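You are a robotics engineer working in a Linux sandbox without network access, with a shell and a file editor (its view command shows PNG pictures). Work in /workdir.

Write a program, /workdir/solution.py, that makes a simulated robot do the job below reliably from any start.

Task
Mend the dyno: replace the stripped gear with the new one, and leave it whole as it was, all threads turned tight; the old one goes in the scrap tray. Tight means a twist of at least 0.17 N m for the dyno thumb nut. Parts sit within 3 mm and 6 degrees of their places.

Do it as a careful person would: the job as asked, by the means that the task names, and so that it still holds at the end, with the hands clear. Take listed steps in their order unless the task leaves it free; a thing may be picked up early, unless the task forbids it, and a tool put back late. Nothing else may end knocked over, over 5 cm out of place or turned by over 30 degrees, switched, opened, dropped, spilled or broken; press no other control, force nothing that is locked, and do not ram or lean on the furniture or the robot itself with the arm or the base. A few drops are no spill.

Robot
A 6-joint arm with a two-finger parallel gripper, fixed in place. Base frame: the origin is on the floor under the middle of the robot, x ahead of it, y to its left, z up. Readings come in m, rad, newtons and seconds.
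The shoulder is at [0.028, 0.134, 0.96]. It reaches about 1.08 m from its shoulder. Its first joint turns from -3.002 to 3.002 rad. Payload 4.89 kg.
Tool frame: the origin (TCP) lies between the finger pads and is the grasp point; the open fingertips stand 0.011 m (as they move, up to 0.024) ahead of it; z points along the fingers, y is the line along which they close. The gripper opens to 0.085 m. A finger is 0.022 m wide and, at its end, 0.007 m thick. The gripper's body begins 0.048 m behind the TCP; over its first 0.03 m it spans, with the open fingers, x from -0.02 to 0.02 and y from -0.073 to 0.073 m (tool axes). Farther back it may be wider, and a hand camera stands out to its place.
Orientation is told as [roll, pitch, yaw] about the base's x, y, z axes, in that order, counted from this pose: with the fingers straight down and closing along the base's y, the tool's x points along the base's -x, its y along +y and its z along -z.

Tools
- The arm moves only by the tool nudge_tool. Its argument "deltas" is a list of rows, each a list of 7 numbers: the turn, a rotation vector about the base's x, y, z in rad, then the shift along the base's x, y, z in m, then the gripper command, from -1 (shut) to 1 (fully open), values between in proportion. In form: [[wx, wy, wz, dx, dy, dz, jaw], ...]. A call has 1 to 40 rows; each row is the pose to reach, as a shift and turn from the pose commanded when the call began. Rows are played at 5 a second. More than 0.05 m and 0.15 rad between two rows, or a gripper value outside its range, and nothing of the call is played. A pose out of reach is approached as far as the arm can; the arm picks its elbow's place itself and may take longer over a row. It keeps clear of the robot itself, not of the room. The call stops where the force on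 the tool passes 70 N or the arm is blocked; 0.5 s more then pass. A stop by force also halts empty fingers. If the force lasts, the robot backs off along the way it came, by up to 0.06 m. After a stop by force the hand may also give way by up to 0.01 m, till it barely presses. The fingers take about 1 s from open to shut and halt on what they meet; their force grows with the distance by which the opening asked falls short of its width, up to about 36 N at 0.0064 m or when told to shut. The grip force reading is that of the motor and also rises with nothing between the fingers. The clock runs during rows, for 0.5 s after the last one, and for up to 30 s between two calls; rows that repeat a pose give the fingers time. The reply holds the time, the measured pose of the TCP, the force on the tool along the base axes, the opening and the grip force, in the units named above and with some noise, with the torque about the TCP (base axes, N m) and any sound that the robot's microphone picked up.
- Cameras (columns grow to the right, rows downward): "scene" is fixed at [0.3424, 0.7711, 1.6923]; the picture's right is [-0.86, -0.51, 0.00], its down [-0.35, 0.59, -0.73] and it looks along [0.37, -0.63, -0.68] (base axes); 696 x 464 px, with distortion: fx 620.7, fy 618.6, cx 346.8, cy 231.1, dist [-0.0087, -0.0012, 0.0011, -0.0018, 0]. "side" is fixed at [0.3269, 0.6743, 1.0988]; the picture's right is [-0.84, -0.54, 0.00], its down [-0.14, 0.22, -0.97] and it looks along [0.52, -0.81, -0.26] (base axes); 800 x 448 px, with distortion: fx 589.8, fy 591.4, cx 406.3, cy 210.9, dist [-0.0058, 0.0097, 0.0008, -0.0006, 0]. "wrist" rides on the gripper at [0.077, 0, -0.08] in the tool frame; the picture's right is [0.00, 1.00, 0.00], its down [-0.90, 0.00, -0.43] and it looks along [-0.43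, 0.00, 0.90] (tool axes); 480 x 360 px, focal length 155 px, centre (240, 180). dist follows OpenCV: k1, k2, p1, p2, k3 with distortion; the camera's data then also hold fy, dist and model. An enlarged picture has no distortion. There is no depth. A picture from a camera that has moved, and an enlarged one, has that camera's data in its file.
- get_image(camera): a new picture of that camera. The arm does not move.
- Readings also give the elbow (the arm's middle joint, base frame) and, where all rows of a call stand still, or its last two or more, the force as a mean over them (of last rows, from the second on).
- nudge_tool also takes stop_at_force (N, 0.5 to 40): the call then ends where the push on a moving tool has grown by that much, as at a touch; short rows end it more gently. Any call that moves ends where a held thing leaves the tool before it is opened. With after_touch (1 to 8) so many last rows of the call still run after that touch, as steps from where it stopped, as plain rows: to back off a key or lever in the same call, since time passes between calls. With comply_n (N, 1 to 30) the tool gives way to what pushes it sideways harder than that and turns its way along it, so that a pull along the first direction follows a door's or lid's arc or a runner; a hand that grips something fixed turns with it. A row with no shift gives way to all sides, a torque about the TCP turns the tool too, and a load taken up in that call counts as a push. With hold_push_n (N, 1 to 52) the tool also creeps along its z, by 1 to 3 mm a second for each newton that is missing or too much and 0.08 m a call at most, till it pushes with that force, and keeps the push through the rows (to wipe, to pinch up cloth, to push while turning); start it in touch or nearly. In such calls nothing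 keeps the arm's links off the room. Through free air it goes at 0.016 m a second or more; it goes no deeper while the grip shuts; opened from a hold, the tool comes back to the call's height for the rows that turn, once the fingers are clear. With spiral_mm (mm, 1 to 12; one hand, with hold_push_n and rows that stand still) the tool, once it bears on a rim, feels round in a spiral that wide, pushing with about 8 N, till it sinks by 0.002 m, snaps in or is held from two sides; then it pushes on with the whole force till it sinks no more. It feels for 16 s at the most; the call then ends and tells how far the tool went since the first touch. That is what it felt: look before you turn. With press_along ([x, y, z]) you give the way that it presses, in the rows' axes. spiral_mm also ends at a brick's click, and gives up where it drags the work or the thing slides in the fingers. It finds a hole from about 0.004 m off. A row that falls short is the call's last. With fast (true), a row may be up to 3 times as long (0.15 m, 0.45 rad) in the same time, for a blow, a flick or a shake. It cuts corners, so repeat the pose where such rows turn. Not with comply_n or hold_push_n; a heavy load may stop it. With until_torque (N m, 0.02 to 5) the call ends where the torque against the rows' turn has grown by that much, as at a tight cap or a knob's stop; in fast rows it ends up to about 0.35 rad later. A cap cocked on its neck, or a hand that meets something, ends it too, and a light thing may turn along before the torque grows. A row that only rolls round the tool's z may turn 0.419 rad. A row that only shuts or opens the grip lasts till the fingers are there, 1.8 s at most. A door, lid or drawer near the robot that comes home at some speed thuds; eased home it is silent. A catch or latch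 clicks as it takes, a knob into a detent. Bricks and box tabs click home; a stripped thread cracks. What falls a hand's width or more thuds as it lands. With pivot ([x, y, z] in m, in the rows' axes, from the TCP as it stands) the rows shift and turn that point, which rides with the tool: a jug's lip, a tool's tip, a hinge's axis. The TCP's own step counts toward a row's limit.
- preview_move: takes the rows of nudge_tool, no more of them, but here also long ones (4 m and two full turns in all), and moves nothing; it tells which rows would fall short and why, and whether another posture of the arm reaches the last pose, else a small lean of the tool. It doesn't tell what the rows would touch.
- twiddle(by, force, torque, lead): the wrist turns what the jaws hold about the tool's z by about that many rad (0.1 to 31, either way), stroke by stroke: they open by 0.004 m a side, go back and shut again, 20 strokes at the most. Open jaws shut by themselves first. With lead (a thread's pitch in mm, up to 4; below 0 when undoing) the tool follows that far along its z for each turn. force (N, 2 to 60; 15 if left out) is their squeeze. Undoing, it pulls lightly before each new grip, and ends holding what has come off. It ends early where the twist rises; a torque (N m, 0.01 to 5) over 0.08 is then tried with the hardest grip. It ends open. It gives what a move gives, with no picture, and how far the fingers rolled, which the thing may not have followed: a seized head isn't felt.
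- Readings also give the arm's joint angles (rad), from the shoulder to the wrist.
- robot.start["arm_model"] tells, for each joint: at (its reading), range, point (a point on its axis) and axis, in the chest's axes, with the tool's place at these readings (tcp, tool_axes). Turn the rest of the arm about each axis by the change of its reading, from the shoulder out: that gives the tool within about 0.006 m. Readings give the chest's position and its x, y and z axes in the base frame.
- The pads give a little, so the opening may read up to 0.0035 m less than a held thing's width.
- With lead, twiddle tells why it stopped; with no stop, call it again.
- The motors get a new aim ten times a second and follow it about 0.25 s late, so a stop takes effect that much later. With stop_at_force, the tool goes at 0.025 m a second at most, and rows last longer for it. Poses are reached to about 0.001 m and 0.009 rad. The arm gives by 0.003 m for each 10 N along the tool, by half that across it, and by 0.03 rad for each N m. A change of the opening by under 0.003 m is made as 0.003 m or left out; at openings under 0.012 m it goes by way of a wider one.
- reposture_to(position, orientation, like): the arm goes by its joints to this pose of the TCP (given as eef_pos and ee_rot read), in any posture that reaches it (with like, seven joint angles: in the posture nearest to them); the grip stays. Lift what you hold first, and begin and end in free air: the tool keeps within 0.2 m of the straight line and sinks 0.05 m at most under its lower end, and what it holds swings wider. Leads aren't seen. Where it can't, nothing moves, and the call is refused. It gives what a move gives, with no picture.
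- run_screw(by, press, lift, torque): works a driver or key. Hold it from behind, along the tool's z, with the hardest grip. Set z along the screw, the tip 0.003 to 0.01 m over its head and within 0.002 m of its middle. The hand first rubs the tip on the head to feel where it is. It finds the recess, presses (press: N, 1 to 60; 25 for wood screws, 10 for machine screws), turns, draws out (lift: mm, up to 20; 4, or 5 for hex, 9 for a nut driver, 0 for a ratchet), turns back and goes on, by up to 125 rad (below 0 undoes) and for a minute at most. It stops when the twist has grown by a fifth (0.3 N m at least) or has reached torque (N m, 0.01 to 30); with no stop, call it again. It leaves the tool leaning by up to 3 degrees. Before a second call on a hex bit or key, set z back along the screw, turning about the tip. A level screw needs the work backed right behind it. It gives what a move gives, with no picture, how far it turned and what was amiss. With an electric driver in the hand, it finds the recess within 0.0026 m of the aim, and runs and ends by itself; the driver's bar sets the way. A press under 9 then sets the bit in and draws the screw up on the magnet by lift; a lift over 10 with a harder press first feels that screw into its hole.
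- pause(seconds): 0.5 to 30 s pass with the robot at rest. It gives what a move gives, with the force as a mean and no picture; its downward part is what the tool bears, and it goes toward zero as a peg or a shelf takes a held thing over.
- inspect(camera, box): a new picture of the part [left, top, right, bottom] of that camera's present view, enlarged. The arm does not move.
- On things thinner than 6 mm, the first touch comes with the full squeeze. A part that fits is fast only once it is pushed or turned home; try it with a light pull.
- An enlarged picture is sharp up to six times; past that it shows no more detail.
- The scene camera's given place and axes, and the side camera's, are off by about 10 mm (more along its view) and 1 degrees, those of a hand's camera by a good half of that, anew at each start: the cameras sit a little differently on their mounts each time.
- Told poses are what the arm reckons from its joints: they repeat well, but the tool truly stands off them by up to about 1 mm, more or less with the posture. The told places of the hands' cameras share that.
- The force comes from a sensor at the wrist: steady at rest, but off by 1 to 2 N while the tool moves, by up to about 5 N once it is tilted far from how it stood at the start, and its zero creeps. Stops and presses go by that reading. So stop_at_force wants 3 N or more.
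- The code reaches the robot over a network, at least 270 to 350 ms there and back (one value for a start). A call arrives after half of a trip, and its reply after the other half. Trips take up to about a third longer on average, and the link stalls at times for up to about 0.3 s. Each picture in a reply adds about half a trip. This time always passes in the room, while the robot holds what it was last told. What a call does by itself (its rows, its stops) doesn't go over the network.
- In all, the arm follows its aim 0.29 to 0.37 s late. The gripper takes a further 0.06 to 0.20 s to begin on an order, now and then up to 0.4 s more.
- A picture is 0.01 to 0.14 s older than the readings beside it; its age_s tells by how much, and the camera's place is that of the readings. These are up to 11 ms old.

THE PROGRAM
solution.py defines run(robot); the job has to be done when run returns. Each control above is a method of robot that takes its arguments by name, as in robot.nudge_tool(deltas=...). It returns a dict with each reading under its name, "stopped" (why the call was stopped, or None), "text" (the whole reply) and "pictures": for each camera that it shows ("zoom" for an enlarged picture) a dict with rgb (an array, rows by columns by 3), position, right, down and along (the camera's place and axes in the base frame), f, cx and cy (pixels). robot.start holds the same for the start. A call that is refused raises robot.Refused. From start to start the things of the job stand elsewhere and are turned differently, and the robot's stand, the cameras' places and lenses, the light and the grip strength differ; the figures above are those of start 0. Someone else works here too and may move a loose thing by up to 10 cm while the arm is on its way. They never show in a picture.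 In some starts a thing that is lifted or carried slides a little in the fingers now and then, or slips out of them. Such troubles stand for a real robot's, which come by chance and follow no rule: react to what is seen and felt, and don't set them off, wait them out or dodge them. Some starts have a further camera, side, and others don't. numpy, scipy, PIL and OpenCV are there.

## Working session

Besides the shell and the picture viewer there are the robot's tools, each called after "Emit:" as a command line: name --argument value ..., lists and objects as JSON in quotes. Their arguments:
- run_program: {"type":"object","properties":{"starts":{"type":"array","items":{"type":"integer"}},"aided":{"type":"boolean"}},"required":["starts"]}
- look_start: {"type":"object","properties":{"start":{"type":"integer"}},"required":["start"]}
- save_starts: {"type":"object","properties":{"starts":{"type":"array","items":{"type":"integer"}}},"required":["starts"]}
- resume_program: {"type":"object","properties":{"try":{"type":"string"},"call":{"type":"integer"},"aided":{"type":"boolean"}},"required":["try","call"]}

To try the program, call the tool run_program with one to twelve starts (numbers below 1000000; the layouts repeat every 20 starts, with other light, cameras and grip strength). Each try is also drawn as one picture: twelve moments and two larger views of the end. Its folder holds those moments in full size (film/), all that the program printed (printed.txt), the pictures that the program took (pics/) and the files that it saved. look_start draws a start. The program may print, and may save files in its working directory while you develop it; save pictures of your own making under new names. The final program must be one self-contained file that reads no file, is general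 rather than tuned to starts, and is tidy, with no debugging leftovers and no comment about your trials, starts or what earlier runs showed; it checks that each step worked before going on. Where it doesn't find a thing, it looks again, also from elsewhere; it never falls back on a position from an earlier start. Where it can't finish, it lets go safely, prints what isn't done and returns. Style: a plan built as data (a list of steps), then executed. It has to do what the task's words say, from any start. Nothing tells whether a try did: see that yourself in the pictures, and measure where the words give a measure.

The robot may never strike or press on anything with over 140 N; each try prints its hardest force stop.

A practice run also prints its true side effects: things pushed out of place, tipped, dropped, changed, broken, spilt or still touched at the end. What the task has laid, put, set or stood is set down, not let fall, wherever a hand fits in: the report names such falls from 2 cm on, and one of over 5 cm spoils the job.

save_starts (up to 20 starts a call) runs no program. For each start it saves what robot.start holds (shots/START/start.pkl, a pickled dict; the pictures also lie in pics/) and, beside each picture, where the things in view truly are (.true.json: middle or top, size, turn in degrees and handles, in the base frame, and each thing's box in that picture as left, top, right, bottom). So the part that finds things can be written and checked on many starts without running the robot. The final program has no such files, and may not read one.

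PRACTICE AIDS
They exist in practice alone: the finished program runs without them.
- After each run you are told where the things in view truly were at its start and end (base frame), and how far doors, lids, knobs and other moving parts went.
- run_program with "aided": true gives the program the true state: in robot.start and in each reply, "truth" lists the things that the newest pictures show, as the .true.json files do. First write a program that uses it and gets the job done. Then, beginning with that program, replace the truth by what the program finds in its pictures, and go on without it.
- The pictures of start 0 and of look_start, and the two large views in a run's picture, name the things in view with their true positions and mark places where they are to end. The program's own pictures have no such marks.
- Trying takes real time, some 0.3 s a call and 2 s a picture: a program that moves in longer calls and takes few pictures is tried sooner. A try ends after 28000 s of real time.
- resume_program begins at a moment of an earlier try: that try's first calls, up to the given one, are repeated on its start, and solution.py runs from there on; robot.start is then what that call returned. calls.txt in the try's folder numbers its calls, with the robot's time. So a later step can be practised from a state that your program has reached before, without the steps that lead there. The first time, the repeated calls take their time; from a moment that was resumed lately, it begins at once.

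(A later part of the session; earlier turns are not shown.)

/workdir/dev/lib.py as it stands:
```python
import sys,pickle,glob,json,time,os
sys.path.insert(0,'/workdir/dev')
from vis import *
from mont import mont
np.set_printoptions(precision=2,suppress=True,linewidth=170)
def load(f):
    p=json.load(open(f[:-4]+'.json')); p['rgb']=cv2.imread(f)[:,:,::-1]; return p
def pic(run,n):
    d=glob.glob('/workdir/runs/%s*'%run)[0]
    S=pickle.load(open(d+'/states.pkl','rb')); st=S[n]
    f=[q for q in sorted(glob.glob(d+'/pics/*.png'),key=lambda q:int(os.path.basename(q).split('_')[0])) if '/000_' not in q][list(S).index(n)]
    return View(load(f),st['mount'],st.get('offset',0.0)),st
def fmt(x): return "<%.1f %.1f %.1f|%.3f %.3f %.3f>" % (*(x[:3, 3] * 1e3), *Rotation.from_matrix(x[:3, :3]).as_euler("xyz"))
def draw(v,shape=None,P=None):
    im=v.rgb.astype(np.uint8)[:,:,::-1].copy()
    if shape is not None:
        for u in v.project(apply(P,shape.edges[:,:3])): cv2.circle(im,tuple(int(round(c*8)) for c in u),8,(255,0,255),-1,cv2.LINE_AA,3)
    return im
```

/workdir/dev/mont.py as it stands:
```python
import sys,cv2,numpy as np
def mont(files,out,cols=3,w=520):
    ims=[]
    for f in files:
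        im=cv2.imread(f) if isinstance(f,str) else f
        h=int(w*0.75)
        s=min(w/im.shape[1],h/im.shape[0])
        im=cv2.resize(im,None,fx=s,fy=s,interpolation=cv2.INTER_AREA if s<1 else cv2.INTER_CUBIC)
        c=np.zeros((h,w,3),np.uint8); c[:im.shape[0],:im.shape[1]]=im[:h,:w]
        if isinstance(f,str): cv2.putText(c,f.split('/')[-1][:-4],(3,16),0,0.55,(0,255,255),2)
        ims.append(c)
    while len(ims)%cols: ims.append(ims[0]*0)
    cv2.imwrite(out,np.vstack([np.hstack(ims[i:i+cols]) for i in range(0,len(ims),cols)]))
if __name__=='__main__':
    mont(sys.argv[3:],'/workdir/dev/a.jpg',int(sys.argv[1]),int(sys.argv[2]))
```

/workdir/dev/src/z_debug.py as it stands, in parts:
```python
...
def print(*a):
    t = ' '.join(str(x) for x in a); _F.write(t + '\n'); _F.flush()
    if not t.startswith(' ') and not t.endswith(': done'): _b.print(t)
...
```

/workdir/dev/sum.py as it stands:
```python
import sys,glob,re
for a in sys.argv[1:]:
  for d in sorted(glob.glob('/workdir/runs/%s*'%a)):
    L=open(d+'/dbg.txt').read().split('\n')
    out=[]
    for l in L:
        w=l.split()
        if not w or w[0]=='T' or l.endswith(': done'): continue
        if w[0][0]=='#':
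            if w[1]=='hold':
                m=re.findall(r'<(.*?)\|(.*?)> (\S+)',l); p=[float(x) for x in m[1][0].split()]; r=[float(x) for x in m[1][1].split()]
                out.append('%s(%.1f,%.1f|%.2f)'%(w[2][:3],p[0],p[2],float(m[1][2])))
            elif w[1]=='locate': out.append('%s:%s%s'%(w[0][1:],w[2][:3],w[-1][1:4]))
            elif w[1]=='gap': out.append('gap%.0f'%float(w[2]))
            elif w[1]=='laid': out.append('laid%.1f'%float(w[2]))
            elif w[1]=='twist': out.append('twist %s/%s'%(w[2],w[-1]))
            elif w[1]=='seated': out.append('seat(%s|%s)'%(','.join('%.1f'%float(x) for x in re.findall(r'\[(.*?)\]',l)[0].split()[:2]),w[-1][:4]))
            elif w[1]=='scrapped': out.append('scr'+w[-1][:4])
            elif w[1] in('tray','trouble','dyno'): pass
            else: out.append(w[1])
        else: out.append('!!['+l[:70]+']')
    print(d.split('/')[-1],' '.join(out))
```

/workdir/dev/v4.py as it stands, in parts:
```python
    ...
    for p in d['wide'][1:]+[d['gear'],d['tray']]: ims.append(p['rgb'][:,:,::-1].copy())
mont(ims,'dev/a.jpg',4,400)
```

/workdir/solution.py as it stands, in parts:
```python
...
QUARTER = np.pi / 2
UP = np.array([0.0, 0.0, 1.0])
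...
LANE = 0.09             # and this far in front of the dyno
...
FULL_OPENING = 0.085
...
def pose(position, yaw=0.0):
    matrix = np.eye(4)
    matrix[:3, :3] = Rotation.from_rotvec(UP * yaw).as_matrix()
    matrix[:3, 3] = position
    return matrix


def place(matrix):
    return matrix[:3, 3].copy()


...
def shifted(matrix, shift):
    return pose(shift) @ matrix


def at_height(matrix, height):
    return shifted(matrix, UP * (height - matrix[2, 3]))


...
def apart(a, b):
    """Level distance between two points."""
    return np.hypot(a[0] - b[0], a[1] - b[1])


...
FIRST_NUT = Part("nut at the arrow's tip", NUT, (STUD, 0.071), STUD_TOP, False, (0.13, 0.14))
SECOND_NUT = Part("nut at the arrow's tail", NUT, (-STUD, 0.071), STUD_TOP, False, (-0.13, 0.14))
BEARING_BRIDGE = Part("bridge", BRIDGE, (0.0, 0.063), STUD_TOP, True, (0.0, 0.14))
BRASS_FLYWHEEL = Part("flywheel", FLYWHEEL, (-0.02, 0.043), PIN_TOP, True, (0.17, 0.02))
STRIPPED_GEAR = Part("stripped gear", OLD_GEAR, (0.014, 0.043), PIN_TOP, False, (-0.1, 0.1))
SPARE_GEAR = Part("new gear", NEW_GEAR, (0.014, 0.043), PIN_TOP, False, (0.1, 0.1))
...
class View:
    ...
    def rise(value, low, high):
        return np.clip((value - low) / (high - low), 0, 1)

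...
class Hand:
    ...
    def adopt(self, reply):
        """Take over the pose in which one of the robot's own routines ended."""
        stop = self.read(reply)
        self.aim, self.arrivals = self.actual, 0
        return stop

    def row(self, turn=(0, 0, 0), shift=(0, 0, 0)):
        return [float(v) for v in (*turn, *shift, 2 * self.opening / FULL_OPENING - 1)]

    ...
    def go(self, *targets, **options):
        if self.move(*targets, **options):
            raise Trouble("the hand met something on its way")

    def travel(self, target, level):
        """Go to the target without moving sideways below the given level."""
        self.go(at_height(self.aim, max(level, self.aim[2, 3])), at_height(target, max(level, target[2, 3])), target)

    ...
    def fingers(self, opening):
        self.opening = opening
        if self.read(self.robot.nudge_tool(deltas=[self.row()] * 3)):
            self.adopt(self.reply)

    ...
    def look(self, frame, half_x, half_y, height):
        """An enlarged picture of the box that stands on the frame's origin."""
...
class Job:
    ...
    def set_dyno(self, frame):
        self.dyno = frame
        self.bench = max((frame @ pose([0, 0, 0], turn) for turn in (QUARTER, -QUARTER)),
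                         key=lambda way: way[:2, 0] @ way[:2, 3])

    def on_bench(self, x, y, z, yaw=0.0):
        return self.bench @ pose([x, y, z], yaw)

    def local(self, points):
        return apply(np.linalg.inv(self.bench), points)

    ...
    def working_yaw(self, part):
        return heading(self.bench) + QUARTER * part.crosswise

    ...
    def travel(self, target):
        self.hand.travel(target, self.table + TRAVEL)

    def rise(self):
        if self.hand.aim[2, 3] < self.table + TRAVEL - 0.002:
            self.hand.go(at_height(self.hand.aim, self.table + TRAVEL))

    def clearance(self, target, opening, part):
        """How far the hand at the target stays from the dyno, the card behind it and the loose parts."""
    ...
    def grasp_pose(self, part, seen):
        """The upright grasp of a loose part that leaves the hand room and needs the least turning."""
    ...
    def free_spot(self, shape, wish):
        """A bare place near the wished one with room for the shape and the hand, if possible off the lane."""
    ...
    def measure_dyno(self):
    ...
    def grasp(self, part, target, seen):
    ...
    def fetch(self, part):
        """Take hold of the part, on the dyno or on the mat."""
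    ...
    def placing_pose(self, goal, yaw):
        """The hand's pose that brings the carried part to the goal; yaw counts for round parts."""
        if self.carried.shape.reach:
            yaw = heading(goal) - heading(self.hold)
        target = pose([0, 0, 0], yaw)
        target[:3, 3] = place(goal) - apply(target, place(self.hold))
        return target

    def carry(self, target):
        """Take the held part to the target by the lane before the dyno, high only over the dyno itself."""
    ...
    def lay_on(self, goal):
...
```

```bash
cd /workdir; python3 dev/sum.py 018 | cut -c1-900
```

```text
018_start10 laid-0.4 laid-0.6 laid-0.5 laid0.1 laid0.2 scr0.24 112:whi.33 114:whi.40 new(-0.3,-33.1|0.33) new(-0.3,-32.7|0.26) gap0 seat(0.1,-0.0|0.24) 128:bra.74 130:bra.79 fly(-0.3,-32.1|0.74) fly(-0.7,-31.7|0.53) gap1 seat(0.0,0.4|0.49) 144:blu.78 146:blu.77 bri(0.0,-24.6|0.75) bri(0.4,-24.9|0.55) gap0 seat(0.4,0.6|0.54) 160:red.71 162:red.66 nut(-0.1,-25.6|0.64) nut(-0.7,-25.1|0.64) gap1 seat(0.2,0.0|0.62) twist 0.300/6 seat(0.1,0.1|0.60) 200:red.71 202:red.65 nut(-0.3,-25.8|0.64) nut(-0.7,-25.2|0.64) gap1 seat(0.4,0.2|0.63) twist 0.310/6 seat(0.3,-0.1|0.60) !![The dyno is mended.]
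018_start11 laid-0.2 laid0.2 !![take off the bridge: it slipped out of the fingers] seat(-0.1,0.3|0.59) laid-0.6 laid0.0 laid0.1 scr0.26 122:whi.35 124:whi.40 new(-0.1,-33.1|0.36) new(0.1,-33.3|0.25) gap-0 seat(-0.6,-0.2|0.22) 138:bra.76 140:bra.80 fly(-0.9,-31.5|0.81) fly(-1.0,-30.7|0.72) gap8 spiral seat(-0.3,-0.3|0.52) 155:blu.76 157:blu.75 bri(0.3,-24.9|0.76) bri(0.6,-25.2|0.52) gap0 seat(0.2,0.6|0.56) 171:red.72 173:red.68 nut(0.1,-25.8|0.64) nut(-0.5,-24.9|0.65) gap1 seat(0.1,-0.0|0.64) twist 0.290/6 seat(0.1,-0.2|0.62) 218:red.73 220:red.69 nut(-0.3,-25.3|0.66) nut(-0.9,-24.4|0.65) gap1 seat(-0.3,0.1|0.64) twist 0.300/6 seat(-0.3,-0.1|0.63) !![The dyno is mended.]
018_start12 laid-0.5 laid-0.7 laid-0.5 !![take off the flywheel: it slipped out of the fingers] seat(-0.4,0.1|0.48) !![take off the flywheel: it slipped out of the fingers] 106:bra.78 108:bra.83 !![put the stripped gear in the scrap tray: it slipped out of the fingers] scr0.00 128:bro.19 131:bro.19 132:bro.05 135:bro.07 136:bro.02 139:bro.17 140:bro.01 143:bro.20 145:bro.03 !![put the stripped gear in the scrap tray: the stripped gear is no longe] scr0.00 154:bro.16 157:bro.20 159:bro.15 !![put the stripped gear in the scrap tray: the stripped gear is no longe] scr0.00 168:bro.16 171:bro.20 173:bro.03 !![put the stripped gear in the scrap tray: the stripped gear is no longe] scr0.00 182:bro.16 185:bro.20 187:bro.15 !![put the stripped gear in the scrap tray: the stripped gear is no longe] scr0.00 196:bro.17 199:bro.20 201:bro.15 !![put the stripped gear in the scrap tray: the stripped ge
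018_start13 laid0.0 laid-0.8 laid-0.5 laid0.1 laid0.1 scr0.22 112:whi.51 114:whi.44 new(-0.6,-32.5|0.34) new(-0.1,-33.1|0.32) gap25 spiral seat(-0.4,-0.2|0.27) 129:bra.74 131:bra.82 fly(-0.4,-31.9|0.81) fly(-0.1,-31.9|0.74) gap26 spiral seat(-0.3,-0.5|0.50) 146:blu.78 148:blu.78 bri(-0.3,-24.8|0.71) bri(0.3,-25.3|0.58) gap0 seat(-0.0,0.9|0.56) 162:red.73 164:red.67 nut(0.6,-25.5|0.66) nut(0.1,-25.5|0.64) gap1 seat(0.3,0.0|0.63) twist 0.340/6 seat(0.4,0.1|0.62) 207:red.73 209:red.67 nut(-0.4,-25.6|0.65) nut(-0.2,-25.6|0.65) gap1 seat(-0.1,-0.0|0.64) twist 0.280/6 seat(-0.2,-0.1|0.61) !![The dyno is mended.]
018_start14 laid-0.5 laid0.1 laid-0.6 laid0.3 laid0.1 scr0.53 112:whi.19 113:whi.07 116:whi.21 117:whi.09 120:whi.17 121:whi.07 124:whi.17 125:whi.05 128:whi.04 129:whi.06 !![fit the new gear: the new gear is not to be seen] 133:whi.19 134:whi.08 137:whi.22 138:whi.06 141:whi.17 142:whi.08 145:whi.17 146:whi.05 149:whi.04 150:whi.06 !![fit the new gear: the new gear is not to be seen] 154:whi.19 155:whi.07 158:whi.21 159:whi.07 162:whi.17 163:whi.07 166:whi.18 167:whi.04 170:whi.03 171:whi.08 !![fit the new gear: the new gear is not to be seen] 175:whi.19 176:whi.07 179:whi.20 180:whi.08 183:whi.17 184:whi.08 187:whi.18 188:whi.05 191:whi.04 192:whi.06 !![fit the new gear: the new gear is not to be seen] 196:whi.19 197:whi.07 200:whi.20 201:whi.08 204:whi.17 205:whi.08 208:whi.17 209:whi.06 212:whi.04 213:whi.07 !![fit the new gear: the new gear is not to be seen] 217:whi.19 218:whi.08 2
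018_start16 laid0.1 laid-0.4 laid-0.6 laid0.3 laid-0.2 scr0.34 112:whi.41 114:whi.41 new(0.2,-32.8|0.29) new(0.1,-33.4|0.23) gap-0 seat(-0.1,-0.2|0.28) 128:bra.71 130:bra.82 fly(-0.3,-31.6|0.80) fly(-0.7,-31.6|0.76) gap26 spiral seat(-0.4,-0.2|0.50) 145:blu.78 147:blu.75 bri(0.1,-25.2|0.76) bri(-0.2,-25.6|0.55) gap0 seat(0.6,0.2|0.55) 161:red.72 163:red.66 nut(-0.2,-25.7|0.64) nut(-0.7,-25.1|0.62) gap1 seat(-0.0,0.1|0.62) twist 0.300/6 seat(-0.0,0.1|0.59) 201:red.09 202:red.13 205:red.66 207:red.65 nut(-0.2,-25.5|0.63) nut(-0.7,-24.7|0.63) gap1 seat(-0.0,0.1|0.62) twist 0.310/6 seat(0.1,-0.0|0.60) !![The dyno is mended.]
018_start17 laid0.2 laid-0.2 laid-0.1 laid0.1 laid0.2 scr0.29 112:whi.29 114:whi.41 new(0.1,-32.4|0.35) new(-0.5,-32.4|0.23) gap0 seat(-0.2,-0.2|0.26) 128:bra.73 130:bra.82 fly(-0.5,-31.5|0.82) fly(-0.6,-31.5|0.74) gap26 spiral seat(-0.4,0.0|0.54) 145:blu.80 147:blu.79 bri(-0.5,-24.9|0.77) bri(0.5,-25.1|0.56) gap0 seat(-0.1,0.8|0.57) 161:red.74 163:red.70 nut(0.9,-25.8|0.68) nut(0.1,-25.1|0.66) gap1 seat(-0.5,0.1|0.65) twist 0.280/6 seat(-0.3,-0.0|0.63) 201:red.75 203:red.70 nut(-0.3,-25.5|0.68) nut(-0.4,-25.4|0.68) gap7 spiral seat(0.2,0.2|0.67) twist 0.300/6 seat(0.0,0.3|0.64) !![The dyno is mended.]
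018_start18 laid0.1 laid-0.3 laid-0.3 laid0.1 laid-0.0 scr0.25 112:whi.34 114:whi.42 new(0.2,-33.2|0.34) new(0.4,-33.6|0.24) gap-0 seat(-0.0,-0.1|0.28) 128:bra.74 130:bra.80 fly(-0.6,-32.1|0.79) fly(-0.8,-31.6|0.71) gap26 spiral seat(-0.3,0.6|0.54) 145:blu.80 147:blu.77 bri(0.5,-24.8|0.77) bri(0.3,-25.3|0.56) gap0 seat(0.2,0.0|0.55) 161:red.73 163:red.66 nut(0.0,-25.5|0.65) nut(-0.7,-24.7|0.64) gap1 seat(-0.1,0.1|0.63) twist 0.290/6 seat(-0.0,0.2|0.61) 201:red.73 203:red.65 nut(-0.8,-25.0|0.65) nut(-1.1,-24.3|0.65) gap7 spiral seat(0.0,0.3|0.63) twist 0.350/6 seat(-0.4,0.2|0.61) !![The dyno is mended.]
018_start19 laid-0.1 laid-0.3 laid-0.3 laid0.0 laid0.3 scr0.27 112:whi.38 114:whi.35 new(0.0,-33.0|0.33) new(-0.5,-32.9|0.23) gap0 seat(0.1,0.0|0.25) 128:bra.73 130:bra.83 fly(0.1,-31.6|0.83) fly(-0.1,-31.5|0.63) gap0 seat(-0.1,0.2|0.45) 144:blu.80 146:blu.77 bri(-0.1,-24.5|0.75) bri(0.6,-25.8|0.56) gap-1 seat(0.4,0.0|0.55) 160:red.73 162:red.65 nut(-0.4,-25.5|0.65) nut(-0.9,-25.2|0.61) gap1 seat(-0.1,-0.0|0.61) twist 0.300/6 seat(-0.0,0.1|0.61) 200:red.74 202:red.66 nut(0.1,-25.6|0.66) nut(-0.3,-25.3|0.64) gap1 seat(0.1,-0.0|0.63) twist 0.320/6 seat(-0.1,-0.1|0.62) !![The dyno is mended.]
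018_start6 laid-0.5 laid-1.7 laid3.4 laid0.0 laid0.1 scr0.50 112:whi.42 114:whi.43 new(-0.3,-33.0|0.31) new(0.5,-33.8|0.22) gap-1 seat(-0.2,-0.2|0.29) 128:bra.76 130:bra.84 fly(-0.2,-31.7|0.83) fly(-0.2,-31.0|0.74) gap26 spiral seat(-0.2,0.1|0.51) 145:blu.79 147:blu.77 bri(0.2,-24.5|0.77) bri(0.0,-24.8|0.57) gap0 seat(-0.1,0.5|0.57) 161:red.75 163:red.67 nut(0.1,-25.8|0.66) nut(-0.0,-26.0|0.64) gap0 seat(0.0,-0.1|0.64) twist 0.310/6 seat(-0.2,-0.0|0.63) 201:red.75 203:red.67 nut(0.1,-25.5|0.66) nut(-0.3,-25.2|0.66) gap1 seat(0.1,0.2|0.64) twist 0.390/6 seat(-0.0,0.2|0.62) !![The dyno is mended.]
018_start8 laid-0.8 laid-1.8 laid-0.5 laid0.3 !![put the stripped gear in the scrap tray: it slipped out of the fingers] scr0.00 111:bro.26 113:bro.16 !![put the stripped gear in the scrap tray: the stripped gear is no longe] scr0.00 122:bro.22 124:bro.17 !![put the stripped gear in the scrap tray: the stripped gear is no longe] scr0.00 133:bro.22 135:bro.16 !![put the stripped gear in the scrap tray: the stripped gear is no longe] scr0.00 144:bro.22 146:bro.17 !![put the stripped gear in the scrap tray: the stripped gear is no longe] scr0.00 155:bro.21 157:bro.16 !![put the stripped gear in the scrap tray: the stripped gear is no longe] !![Not done: put the stripped gear in the scrap tray; fit the new gear; f]
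018_start9 laid-0.6 laid0.2 laid-0.7 laid0.0 laid0.3 scr0.21 112:whi.37 114:whi.39 new(-0.2,-32.7|0.33) new(-0.7,-32.1|0.23) gap1 seat(0.1,0.5|0.23) 128:bra.72 130:bra.78 fly(0.1,-31.9|0.80) fly(-0.5,-31.0|0.59) gap1 seat(-0.0,0.5|0.45) 144:blu.78 146:blu.74 bri(-0.1,-24.7|0.76) bri(-0.0,-24.8|0.55) gap0 seat(-0.0,0.8|0.56) 160:red.71 162:red.65 nut(-0.5,-25.6|0.64) nut(-1.4,-24.8|0.62) gap1 seat(0.2,0.1|0.62) twist 0.290/6 seat(0.1,-0.2|0.59) 202:red.72 204:red.66 nut(-0.5,-25.6|0.64) nut(-0.7,-25.2|0.64) gap1 seat(-0.1,0.0|0.63) twist 0.340/6 seat(-0.0,0.0|0.59) !![The dyno is mended.]
```

```bash
cd /workdir && cat > dev/g1.py <<'E'
from lib import *
import sys
ims=[]
for a in sys.argv[3:]:
    run,n=a.rsplit('/',1)
    if len(run)<7: run=run.replace('_','_start')
    v,st=pic(run,int(n)); ims.append(draw(v))
mont(ims,'dev/a.jpg',int(sys.argv[1]),int(sys.argv[2]))
E
sed -i "s#d=glob.glob('/workdir/runs/%s\*'%run)\[0\]#d=sorted(glob.glob('/workdir/runs/%s*'%run),key=len)[0]#" dev/lib.py
python3 dev/g1.py 3 480 018_14/111 018_14/112 018_14/116 018_8/111 018_8/113 018_12/128
```

```text
(no output)
```

View /workdir/dev/a.jpg

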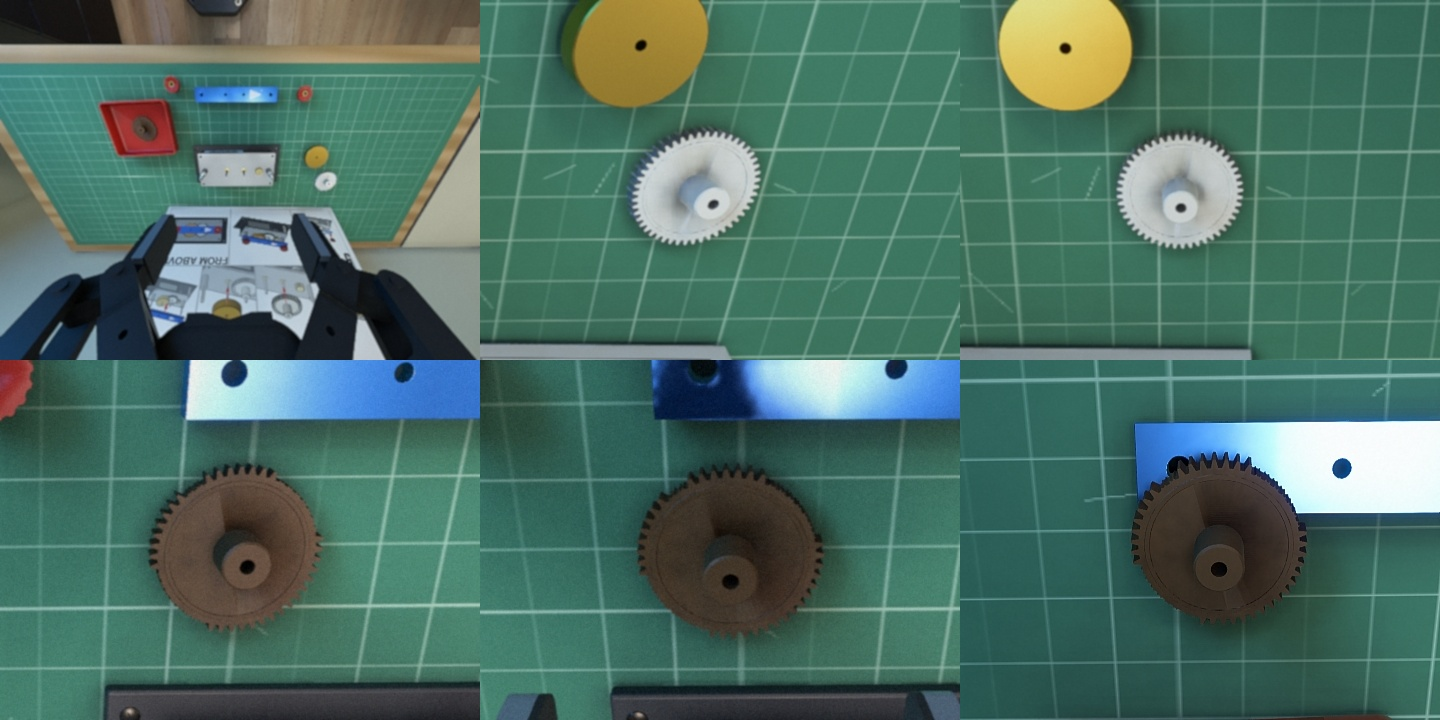

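```bash
cd /workdir && for d in 016_start3 016_start7 017_start3 018_start8 018_start11 018_start12; do echo == $d; grep -B3 "left the tool" runs/$d/log.txt | sed -E 's/ r\[[^]]*\]//; s/ T\[[^]]*\]//; s/ F\[[^]]*\]//; s/ +/ /g' | cut -c1-190; done
```

```text
== 016_start3
84 nudge_tool 8x[ 0. -0. 0. -148.32 -27.38 -0.05 -1. ] -> p[0.6671, 0.1167, 0.8743] w0.0240 ff42 
85 inspect {'camera': 'wrist', 'box': [105, 85, 376, 289]}
86 nudge_tool 4x[ 0. 0. 0. 0. 0. -69.77 -1. ] -> p[0.6671, 0.1168, 0.8045] w0.0240 ff42 
87 nudge_tool 8x[ 0. 0. 0. 0. 0. -31.97 -1. ] {'stop_at_force': 6} -> p[0.6672, 0.1167, 0.7864] w0.0000 ff29 stopped in row 5: the held thing left the tool; th 
--
100 nudge_tool 6x[ 0. 0. 0. 0. 0. 110.2 -1. ] -> p[0.6678, 0.1165, 0.8742] w0.0240 ff43 
101 inspect {'camera': 'wrist', 'box': [105, 86, 375, 289]}
102 get_image {'camera': 'wrist'}
103 nudge_tool 15x[ 0. 0. -1.57 67.74 27.8 125.05 -1. ] -> p[0.7216, 0.1392, 0.9743] w0.0000 ff34 stopped in row 12: the held thing left the tool; t 
== 016_start7
76 nudge_tool 2x[ -0. -0. -0. 0.1 -0.07 -17.22 -0.06] -> p[0.8146, 0.0949, 0.8568] w0.0396 ff0 
77 nudge_tool 12x[ 0. 0. 0. 0. 0. -30. -0.06] {'stop_at_force': 6} -> p[0.8151, 0.0953, 0.8272] w0.0396 ff0 
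78 nudge_tool 3x[ 0. 0. 0. 0. 0. 0. -1.] -> p[0.8151, 0.0952, 0.8273] w0.0240 ff45 
79 nudge_tool 7x[ 0. 0. 0. 0. 0. 21.5 -1. ] {'stop_at_force': 20} -> p[0.8149, 0.0952, 0.8484] w0.0000 ff17 stopped in row 7: the held thing left the tool; th 
== 017_start3
60 567 nud 2x[-0. 0.01 -0. 0.2 0.23 -0.5 -0.11] {'stop_at_force': 8} -> p[0.8152, 0.079, 0.8427] w0.0380 ff0 
61 576 twi {'by': -6.283185307179586, 'lead': -1.0, 'force': 30} -> p[0.8152, 0.079, 0.8474] w0.0248 ff43 it has come off its thread and is still held fingers rolled: -2.618
62 581 nud 21x[-0.01 0. -2.62 0.2 0.13 0. -1. ] -> p[0.8154, 0.0788, 0.848] w0.0248 ff43 
63 585 nud 17x[ 0. 0. 0. -140.1 -66.8 -52.2 -1. ] -> p[0.707, 0.0539, 0.8028] w0.0000 ff35 row 13: the held thing left the tool 
== 018_start8
98 700 nud 12x[ -0. -0. 0. 0.04 -0.01 -30.05 -0.29] {'stop_at_force': 6} -> p[0.7653, 0.1589, 0.8156] w0.0296 ff0 
99 702 nud 3x[ 0. 0. 0. 0. 0. 0. -1.] -> p[0.7653, 0.159, 0.8156] w0.0128 ff36 
100 705 nud 7x[ 0. 0. 0. 0. 0. 23.5 -1. ] {'stop_at_force': 20} -> p[0.7651, 0.159, 0.8395] w0.0128 ff35 
101 709 nud 29x[ -0. -0. 0. -36.62 -352.21 -33. -1. ] -> p[0.6747, 0.0204, 0.8094] w0.0000 ff29 row 16: the held thing left the tool 
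== 018_start11
69 606 nud 2x[ 0. 0. 0. 0. 0. -17.2 -0.06] -> p[0.7152, 0.0945, 0.858] w0.0403 ff0 
70 609 nud 12x[ 0. 0. 0. 0. 0. -30. -0.06] {'stop_at_force': 6} -> p[0.7153, 0.0945, 0.8279] w0.0403 ff0 
71 611 nud 3x[ 0. 0. 0. 0. 0. 0. -1.] -> p[0.7153, 0.0945, 0.8279] w0.0240 ff41 
72 614 nud 6x[ 0. 0. 0. 0. 0. 18.5 -1. ] {'stop_at_force': 20} -> p[0.7149, 0.0945, 0.8464] w0.0000 ff16 row 6: the held thing left the tool 
== 018_start12
84 627 nud 11x[ -0. -0. 0. -0.07 0.01 -29.87 0.53] {'stop_at_force': 6} -> p[0.7658, 0.124, 0.8151] w0.0652 ff0 
85 629 nud 3x[ 0. 0. 0. 0. 0. 0. -1.] -> p[0.7655, 0.124, 0.8152] w0.0473 ff31 
86 632 nud 7x[ 0. 0. 0. 0. 0. 23.5 -1. ] {'stop_at_force': 20} -> p[0.7651, 0.1239, 0.8377] w0.0473 ff32 
87 633 nud 24x[ -0. -0. 0. -19.86 191.72 -36.1 -1. ] -> p[0.7345, 0.1239, 0.8519] w0.0132 ff1 row 4: the held thing left the tool 
--
97 653 nud 11x[ 0. 0. 0. -0.16 0.07 -29.95 0.53] {'stop_at_force': 6} -> p[0.7656, 0.124, 0.8151] w0.0652 ff0 
98 655 nud 3x[ 0. 0. 0. 0. 0. 0. -1.] -> p[0.7654, 0.1242, 0.8144] w0.0473 ff32 
99 657 nud 7x[ 0. 0. 0. 0. 0. 23.5 -1. ] {'stop_at_force': 20} -> p[0.7652, 0.1243, 0.8381] w0.0473 ff32 
100 663 nud 24x[ 0. 0. -0. -19.86 192.11 -36.9 -1. ] -> p[0.7456, 0.3165, 0.8012] w0.0300 ff1 row 24: the held thing left the tool 
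--
115 694 nud 11x[ 0. 0. 0. 0.13 -0.02 -29.8 -0.29] {'stop_at_force': 6} -> p[0.7656, 0.1586, 0.8161] w0.0300 ff0 
116 696 nud 3x[ 0. 0. 0. 0. 0. 0. -1.] -> p[0.7656, 0.1585, 0.8162] w0.0129 ff31 
117 698 nud 7x[ 0. 0. 0. 0. 0. 23.5 -1. ] {'stop_at_force': 20} -> p[0.7655, 0.1585, 0.8393] w0.0129 ff32 
118 704 nud 31x[ 0. 0. -0. 78.45 -256.46 -32.2 -1. ] -> p[0.7927, -0.0974, 0.8103] w0.0000 ff24 row 26: the held thing left the tool 
```

```bash
cd /workdir && grep -A9 "#118 trouble" runs/018_start12/dbg.txt | cut -c1-160; python3 - <<'E'
import json,glob
t=json.load(open(glob.glob('/workdir/shots/0/pics/*scene.true.json')[0] if glob.glob('/workdir/shots/0/pics/*scene.true.json') else glob.glob('/workdir/shots/0/**/*scene*.true.json',recursive=True)[0]))
for x in (t if isinstance(t,list) else t.get('things',t))[:9]: print(x)
E
python3 dev/g1.py 2 700 018_12/131 018_14/99 ; grep -n inspect runs/018_start10/log.txt | head -20 | cut -c1-20 | tr '\n' ' '
```

```text
    #118 trouble
        T new gear [0.636, 0.153, 0.749] -49.0 0 [0.74, 0.759]
        T brass flywheel [0.745, 0.317, 0.749] -90.0 0 [0.74, 0.759]
        T bearing bridge [0.718, -0.043, 0.744] -90.0 0 [0.74, 0.748]
        T dyno thumb nut [0.625, 0.273, 0.746] -90.0 0 [0.74, 0.753]
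        T dyno thumb nut [0.625, 0.013, 0.746] -91.0 0 [0.74, 0.753]
        T stripped gear [0.739, -0.097, 0.755] -90.0 15 [0.74, 0.77]
        T scrap tray [0.844, -0.098, 0.754] -88.0 0 [0.74, 0.768]
        T dyno leaflet [0.956, 0.201, 0.883] -90.0 0 [0.74, 1.027]
        T hand <792.7 -97.4 810.3|0.000 0.004 -0.004> 704.3
{'name': 'new gear', 'centre': [0.727, 0.253, 0.749], 'size': [0.046, 0.046, 0.019], 'yaw': 157.0, 'tilt': 0, 'foot_top_z': [0.74, 0.759], 'box': [298, 358, 326, 383]}
{'name': 'brass flywheel', 'centre': [0.815, 0.075, 0.792], 'size': [0.047, 0.047, 0.019], 'yaw': -90.0, 'tilt': 0, 'foot_top_z': [0.783, 0.802], 'box': [310, 259, 334, 280]}
{'name': 'bearing bridge', 'centre': [0.815, 0.095, 0.807], 'size': [0.154, 0.024, 0.008], 'yaw': -90.0, 'tilt': 0, 'foot_top_z': [0.803, 0.811], 'box': [289, 248, 342, 302]}
{'name': 'dyno thumb nut', 'centre': [0.815, 0.16, 0.818], 'size': [0.025, 0.025, 0.013], 'yaw': -90.0, 'tilt': 0, 'foot_top_z': [0.811, 0.824], 'box': [290, 283, 305, 297]}
{'name': 'dyno thumb nut', 'centre': [0.815, 0.03, 0.818], 'size': [0.025, 0.025, 0.013], 'yaw': -90.0, 'tilt': 0, 'foot_top_z': [0.811, 0.824], 'box': [327, 240, 340, 253]}
{'name': 'stripped gear', 'centre': [0.815, 0.109, 0.792], 'size': [0.046, 0.046, 0.019], 'yaw': -90.0, 'tilt': 0, 'foot_top_z': [0.783, 0.802], 'box': [308, 280, 326, 294]}
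{'name': 'scrap tray inside', 'top': [0.828, -0.211, 0.744], 'size': [0.11, 0.09], 'yaw': -75.0}
4:4 inspect {'camera 11:11 inspect {'came 13:13 inspect {'came 15:15 inspect {'came 17:17 inspect {'came 19:19 inspect {'came 21:21 inspect {'came 95:95 inspect {'came 109:109 inspect {'ca 112:112 inspect {'ca 114:114 inspect {'ca 118:118 inspect {'ca 121:121 inspect {'ca 125:125 inspect {'ca 128:128 inspect {'ca 130:130 inspect {'ca 134:134 inspect {'ca 137:137 inspect {'ca 141:141 inspect {'ca 144:144 inspect {'ca Traceback (most recent call last):
  File "/workdir/dev/g1.py", line 7, in <module>
    v,st=pic(run,int(n)); ims.append(draw(v))
         ~~~^^^^^^^^^^^^
  File "/workdir/dev/lib.py", line 10, in pic
    S=pickle.load(open(d+'/states.pkl','rb')); st=S[n]
                                                  ~^^^
KeyError: 99
```

```bash
cd /workdir && cat > dev/x_drop.py <<'E'

import pickle, builtins
def LOG(*a): pass
def run(robot):
    rng = np.random.default_rng(int(robot.start["eef_pos"][0] * 1e6) + int(robot.start["eef_pos"][1] * 1e5))
    job = Job(robot); hand = job.hand
    def truth():
        T = {}
        for cam in ("scene", "wrist"):
            for t in robot.get_image(camera=cam)["truth"]:
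                if "centre" in t and not any(np.allclose(t["centre"], u["centre"], atol=1e-4) for u in T.get(t["name"], [])): T.setdefault(t["name"], []).append(t)
        return T
    T = truth()
    c = T["bearing bridge"][0]["centre"]
    job.set_dyno(pose([c[0], c[1], 0.74], QUARTER))
    job.measure_dyno()
    data = []
    done = []
    for part, name in [(FIRST_NUT, "dyno thumb nut"), (SECOND_NUT, "dyno thumb nut"), (BEARING_BRIDGE, "bearing bridge"), (BRASS_FLYWHEEL, "brass flywheel"), (STRIPPED_GEAR, "stripped gear"), (SPARE_GEAR, "new gear")]:
        try:
            spot = job.free_spot(part.shape, part.aside)
            inbound = part is SPARE_GEAR
            if inbound:
                seen = pose(np.r_[truth()[name][0]["centre"][:2], 0.74]); job.loose[part] = seen
                hand.opening = 0.06; job.travel(shifted(job.grasp_pose(part, seen), UP * .06)); job.grasp(part, job.grasp_pose(part, seen), seen)
            else: job.fetch(part)
            for k in range(4):
                over = at_height(job.placing_pose(job.seat(part), job.working_yaw(part)), job.table + part.tip + 0.01 - job.hold[2, 3])
                gate = shifted(over, -LANE * job.bench[:3, 0])
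                if k or inbound: job.carry(over)
                else: hand.go(over)
                out = rng.random() < .5
                if not out: hand.go(gate)
                a, b = (over, gate) if out else (gate, over)
                d = rng.uniform(5, 75) / 1e3; s = d if out else LANE - d
                u = (place(b) - place(a)) / LANE
                dist = [x for x in (s + 0.014) % 0.0225 + 0.0225 * np.arange(4)]
                rows = []
                for x in dist + [LANE] * 3:
                    if x >= s + 0.0139: hand.opening = part.shape.width + 0.006
                    rows.append(hand.row(shift=u * min(x, LANE)))
                hand.adopt(robot.nudge_tool(deltas=rows)); job.carried = None
                job.rise(); hand.opening = FULL_OPENING
                job.travel(job.on_bench(-0.04, 0, 0.26)); robot.pause(seconds=3)
                wide = robot.get_image(camera="wrist")["pictures"]["wrist"]
                L = [t for t in truth().get(name, []) if not any(np.allclose(t["centre"], q, atol=0.003) for q in done + [place(job.seat(o)) + UP * .0065 for o in job.screwed])]
                if not L: print(part.name, "LOST"); break
                t = L[0]; x, y, z = job.local(t["centre"])
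                print("%-8s %s d%2.0f -> x%4.0f y%4.0f foot%3.0f top%3.0f tilt%4d" % (part.name[:8], "out" if out else "in ", d * 1e3, x * 1e3, y * 1e3, (t["foot_top_z"][0] - .74) * 1e3, (t["foot_top_z"][1] - .74) * 1e3, t["tilt"]))
                flat = t["tilt"] < 3 and t["foot_top_z"][0] < .742
                if not flat and -.25 < x < .1 and abs(y) < .4:
                    pics = [wide]
                    for dy, h in ((0, .16), (.07, .16)):
                        job.travel(job.on_bench(min(x, 0), y + dy, h))
                        v = hand.look(pose(np.array(t["centre"]) - UP * .02), .05, .05 + part.shape.reach, .04)
                        pics.append(dict(rgb=v.rgb.astype(np.uint8), position=v.told_position, right=v.told_axes[0], down=v.told_axes[1], along=v.told_axes[2], f=v.focal, cx=v.centre[0] + .5, cy=v.centre[1] + .5))
                    data.append(dict(part=part.name, truth=t, pics=pics, dyno=job.dyno, mount=hand.mount, mounted=[p.name for p in job.mounted]))
                    pickle.dump(data, open("data.pkl", "wb"))
                seat = t["tilt"] < 3 and apart(t["centre"], place(job.seat(part))) < .002
                if not (flat or seat) or x < -.22 or x > 0: done.append(t["centre"]); break
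                seen = pose(np.r_[t["centre"][:2], t["foot_top_z"][0]], np.radians(t["yaw"] + 180)); job.loose[part] = seen
                g = job.grasp_pose(part, seen)
                if flat and job.clearance(g, part.shape.opening, part) < 0.001: print("   no room", job.clearance(g, part.shape.opening, part)); done.append(t["centre"]); break
                hand.opening = part.shape.opening; job.travel(shifted(g, UP * .06)); job.grasp(part, g, seen)
            else:
                job.lay_on(spot); done.append(place(job.loose[part]) + UP * part.shape.height / 2)
        except Trouble as e:
            print(part.name, e); job.carried = None; hand.adopt(hand.reply); hand.fingers(0.06); job.rise()
        job.mounted.discard(part)
E
cat dev/src/{a_head,b_vision,c_hand,d_job}.py dev/x_drop.py > solution.py; python3 -m py_compile solution.py
```

```text
(no output)
```

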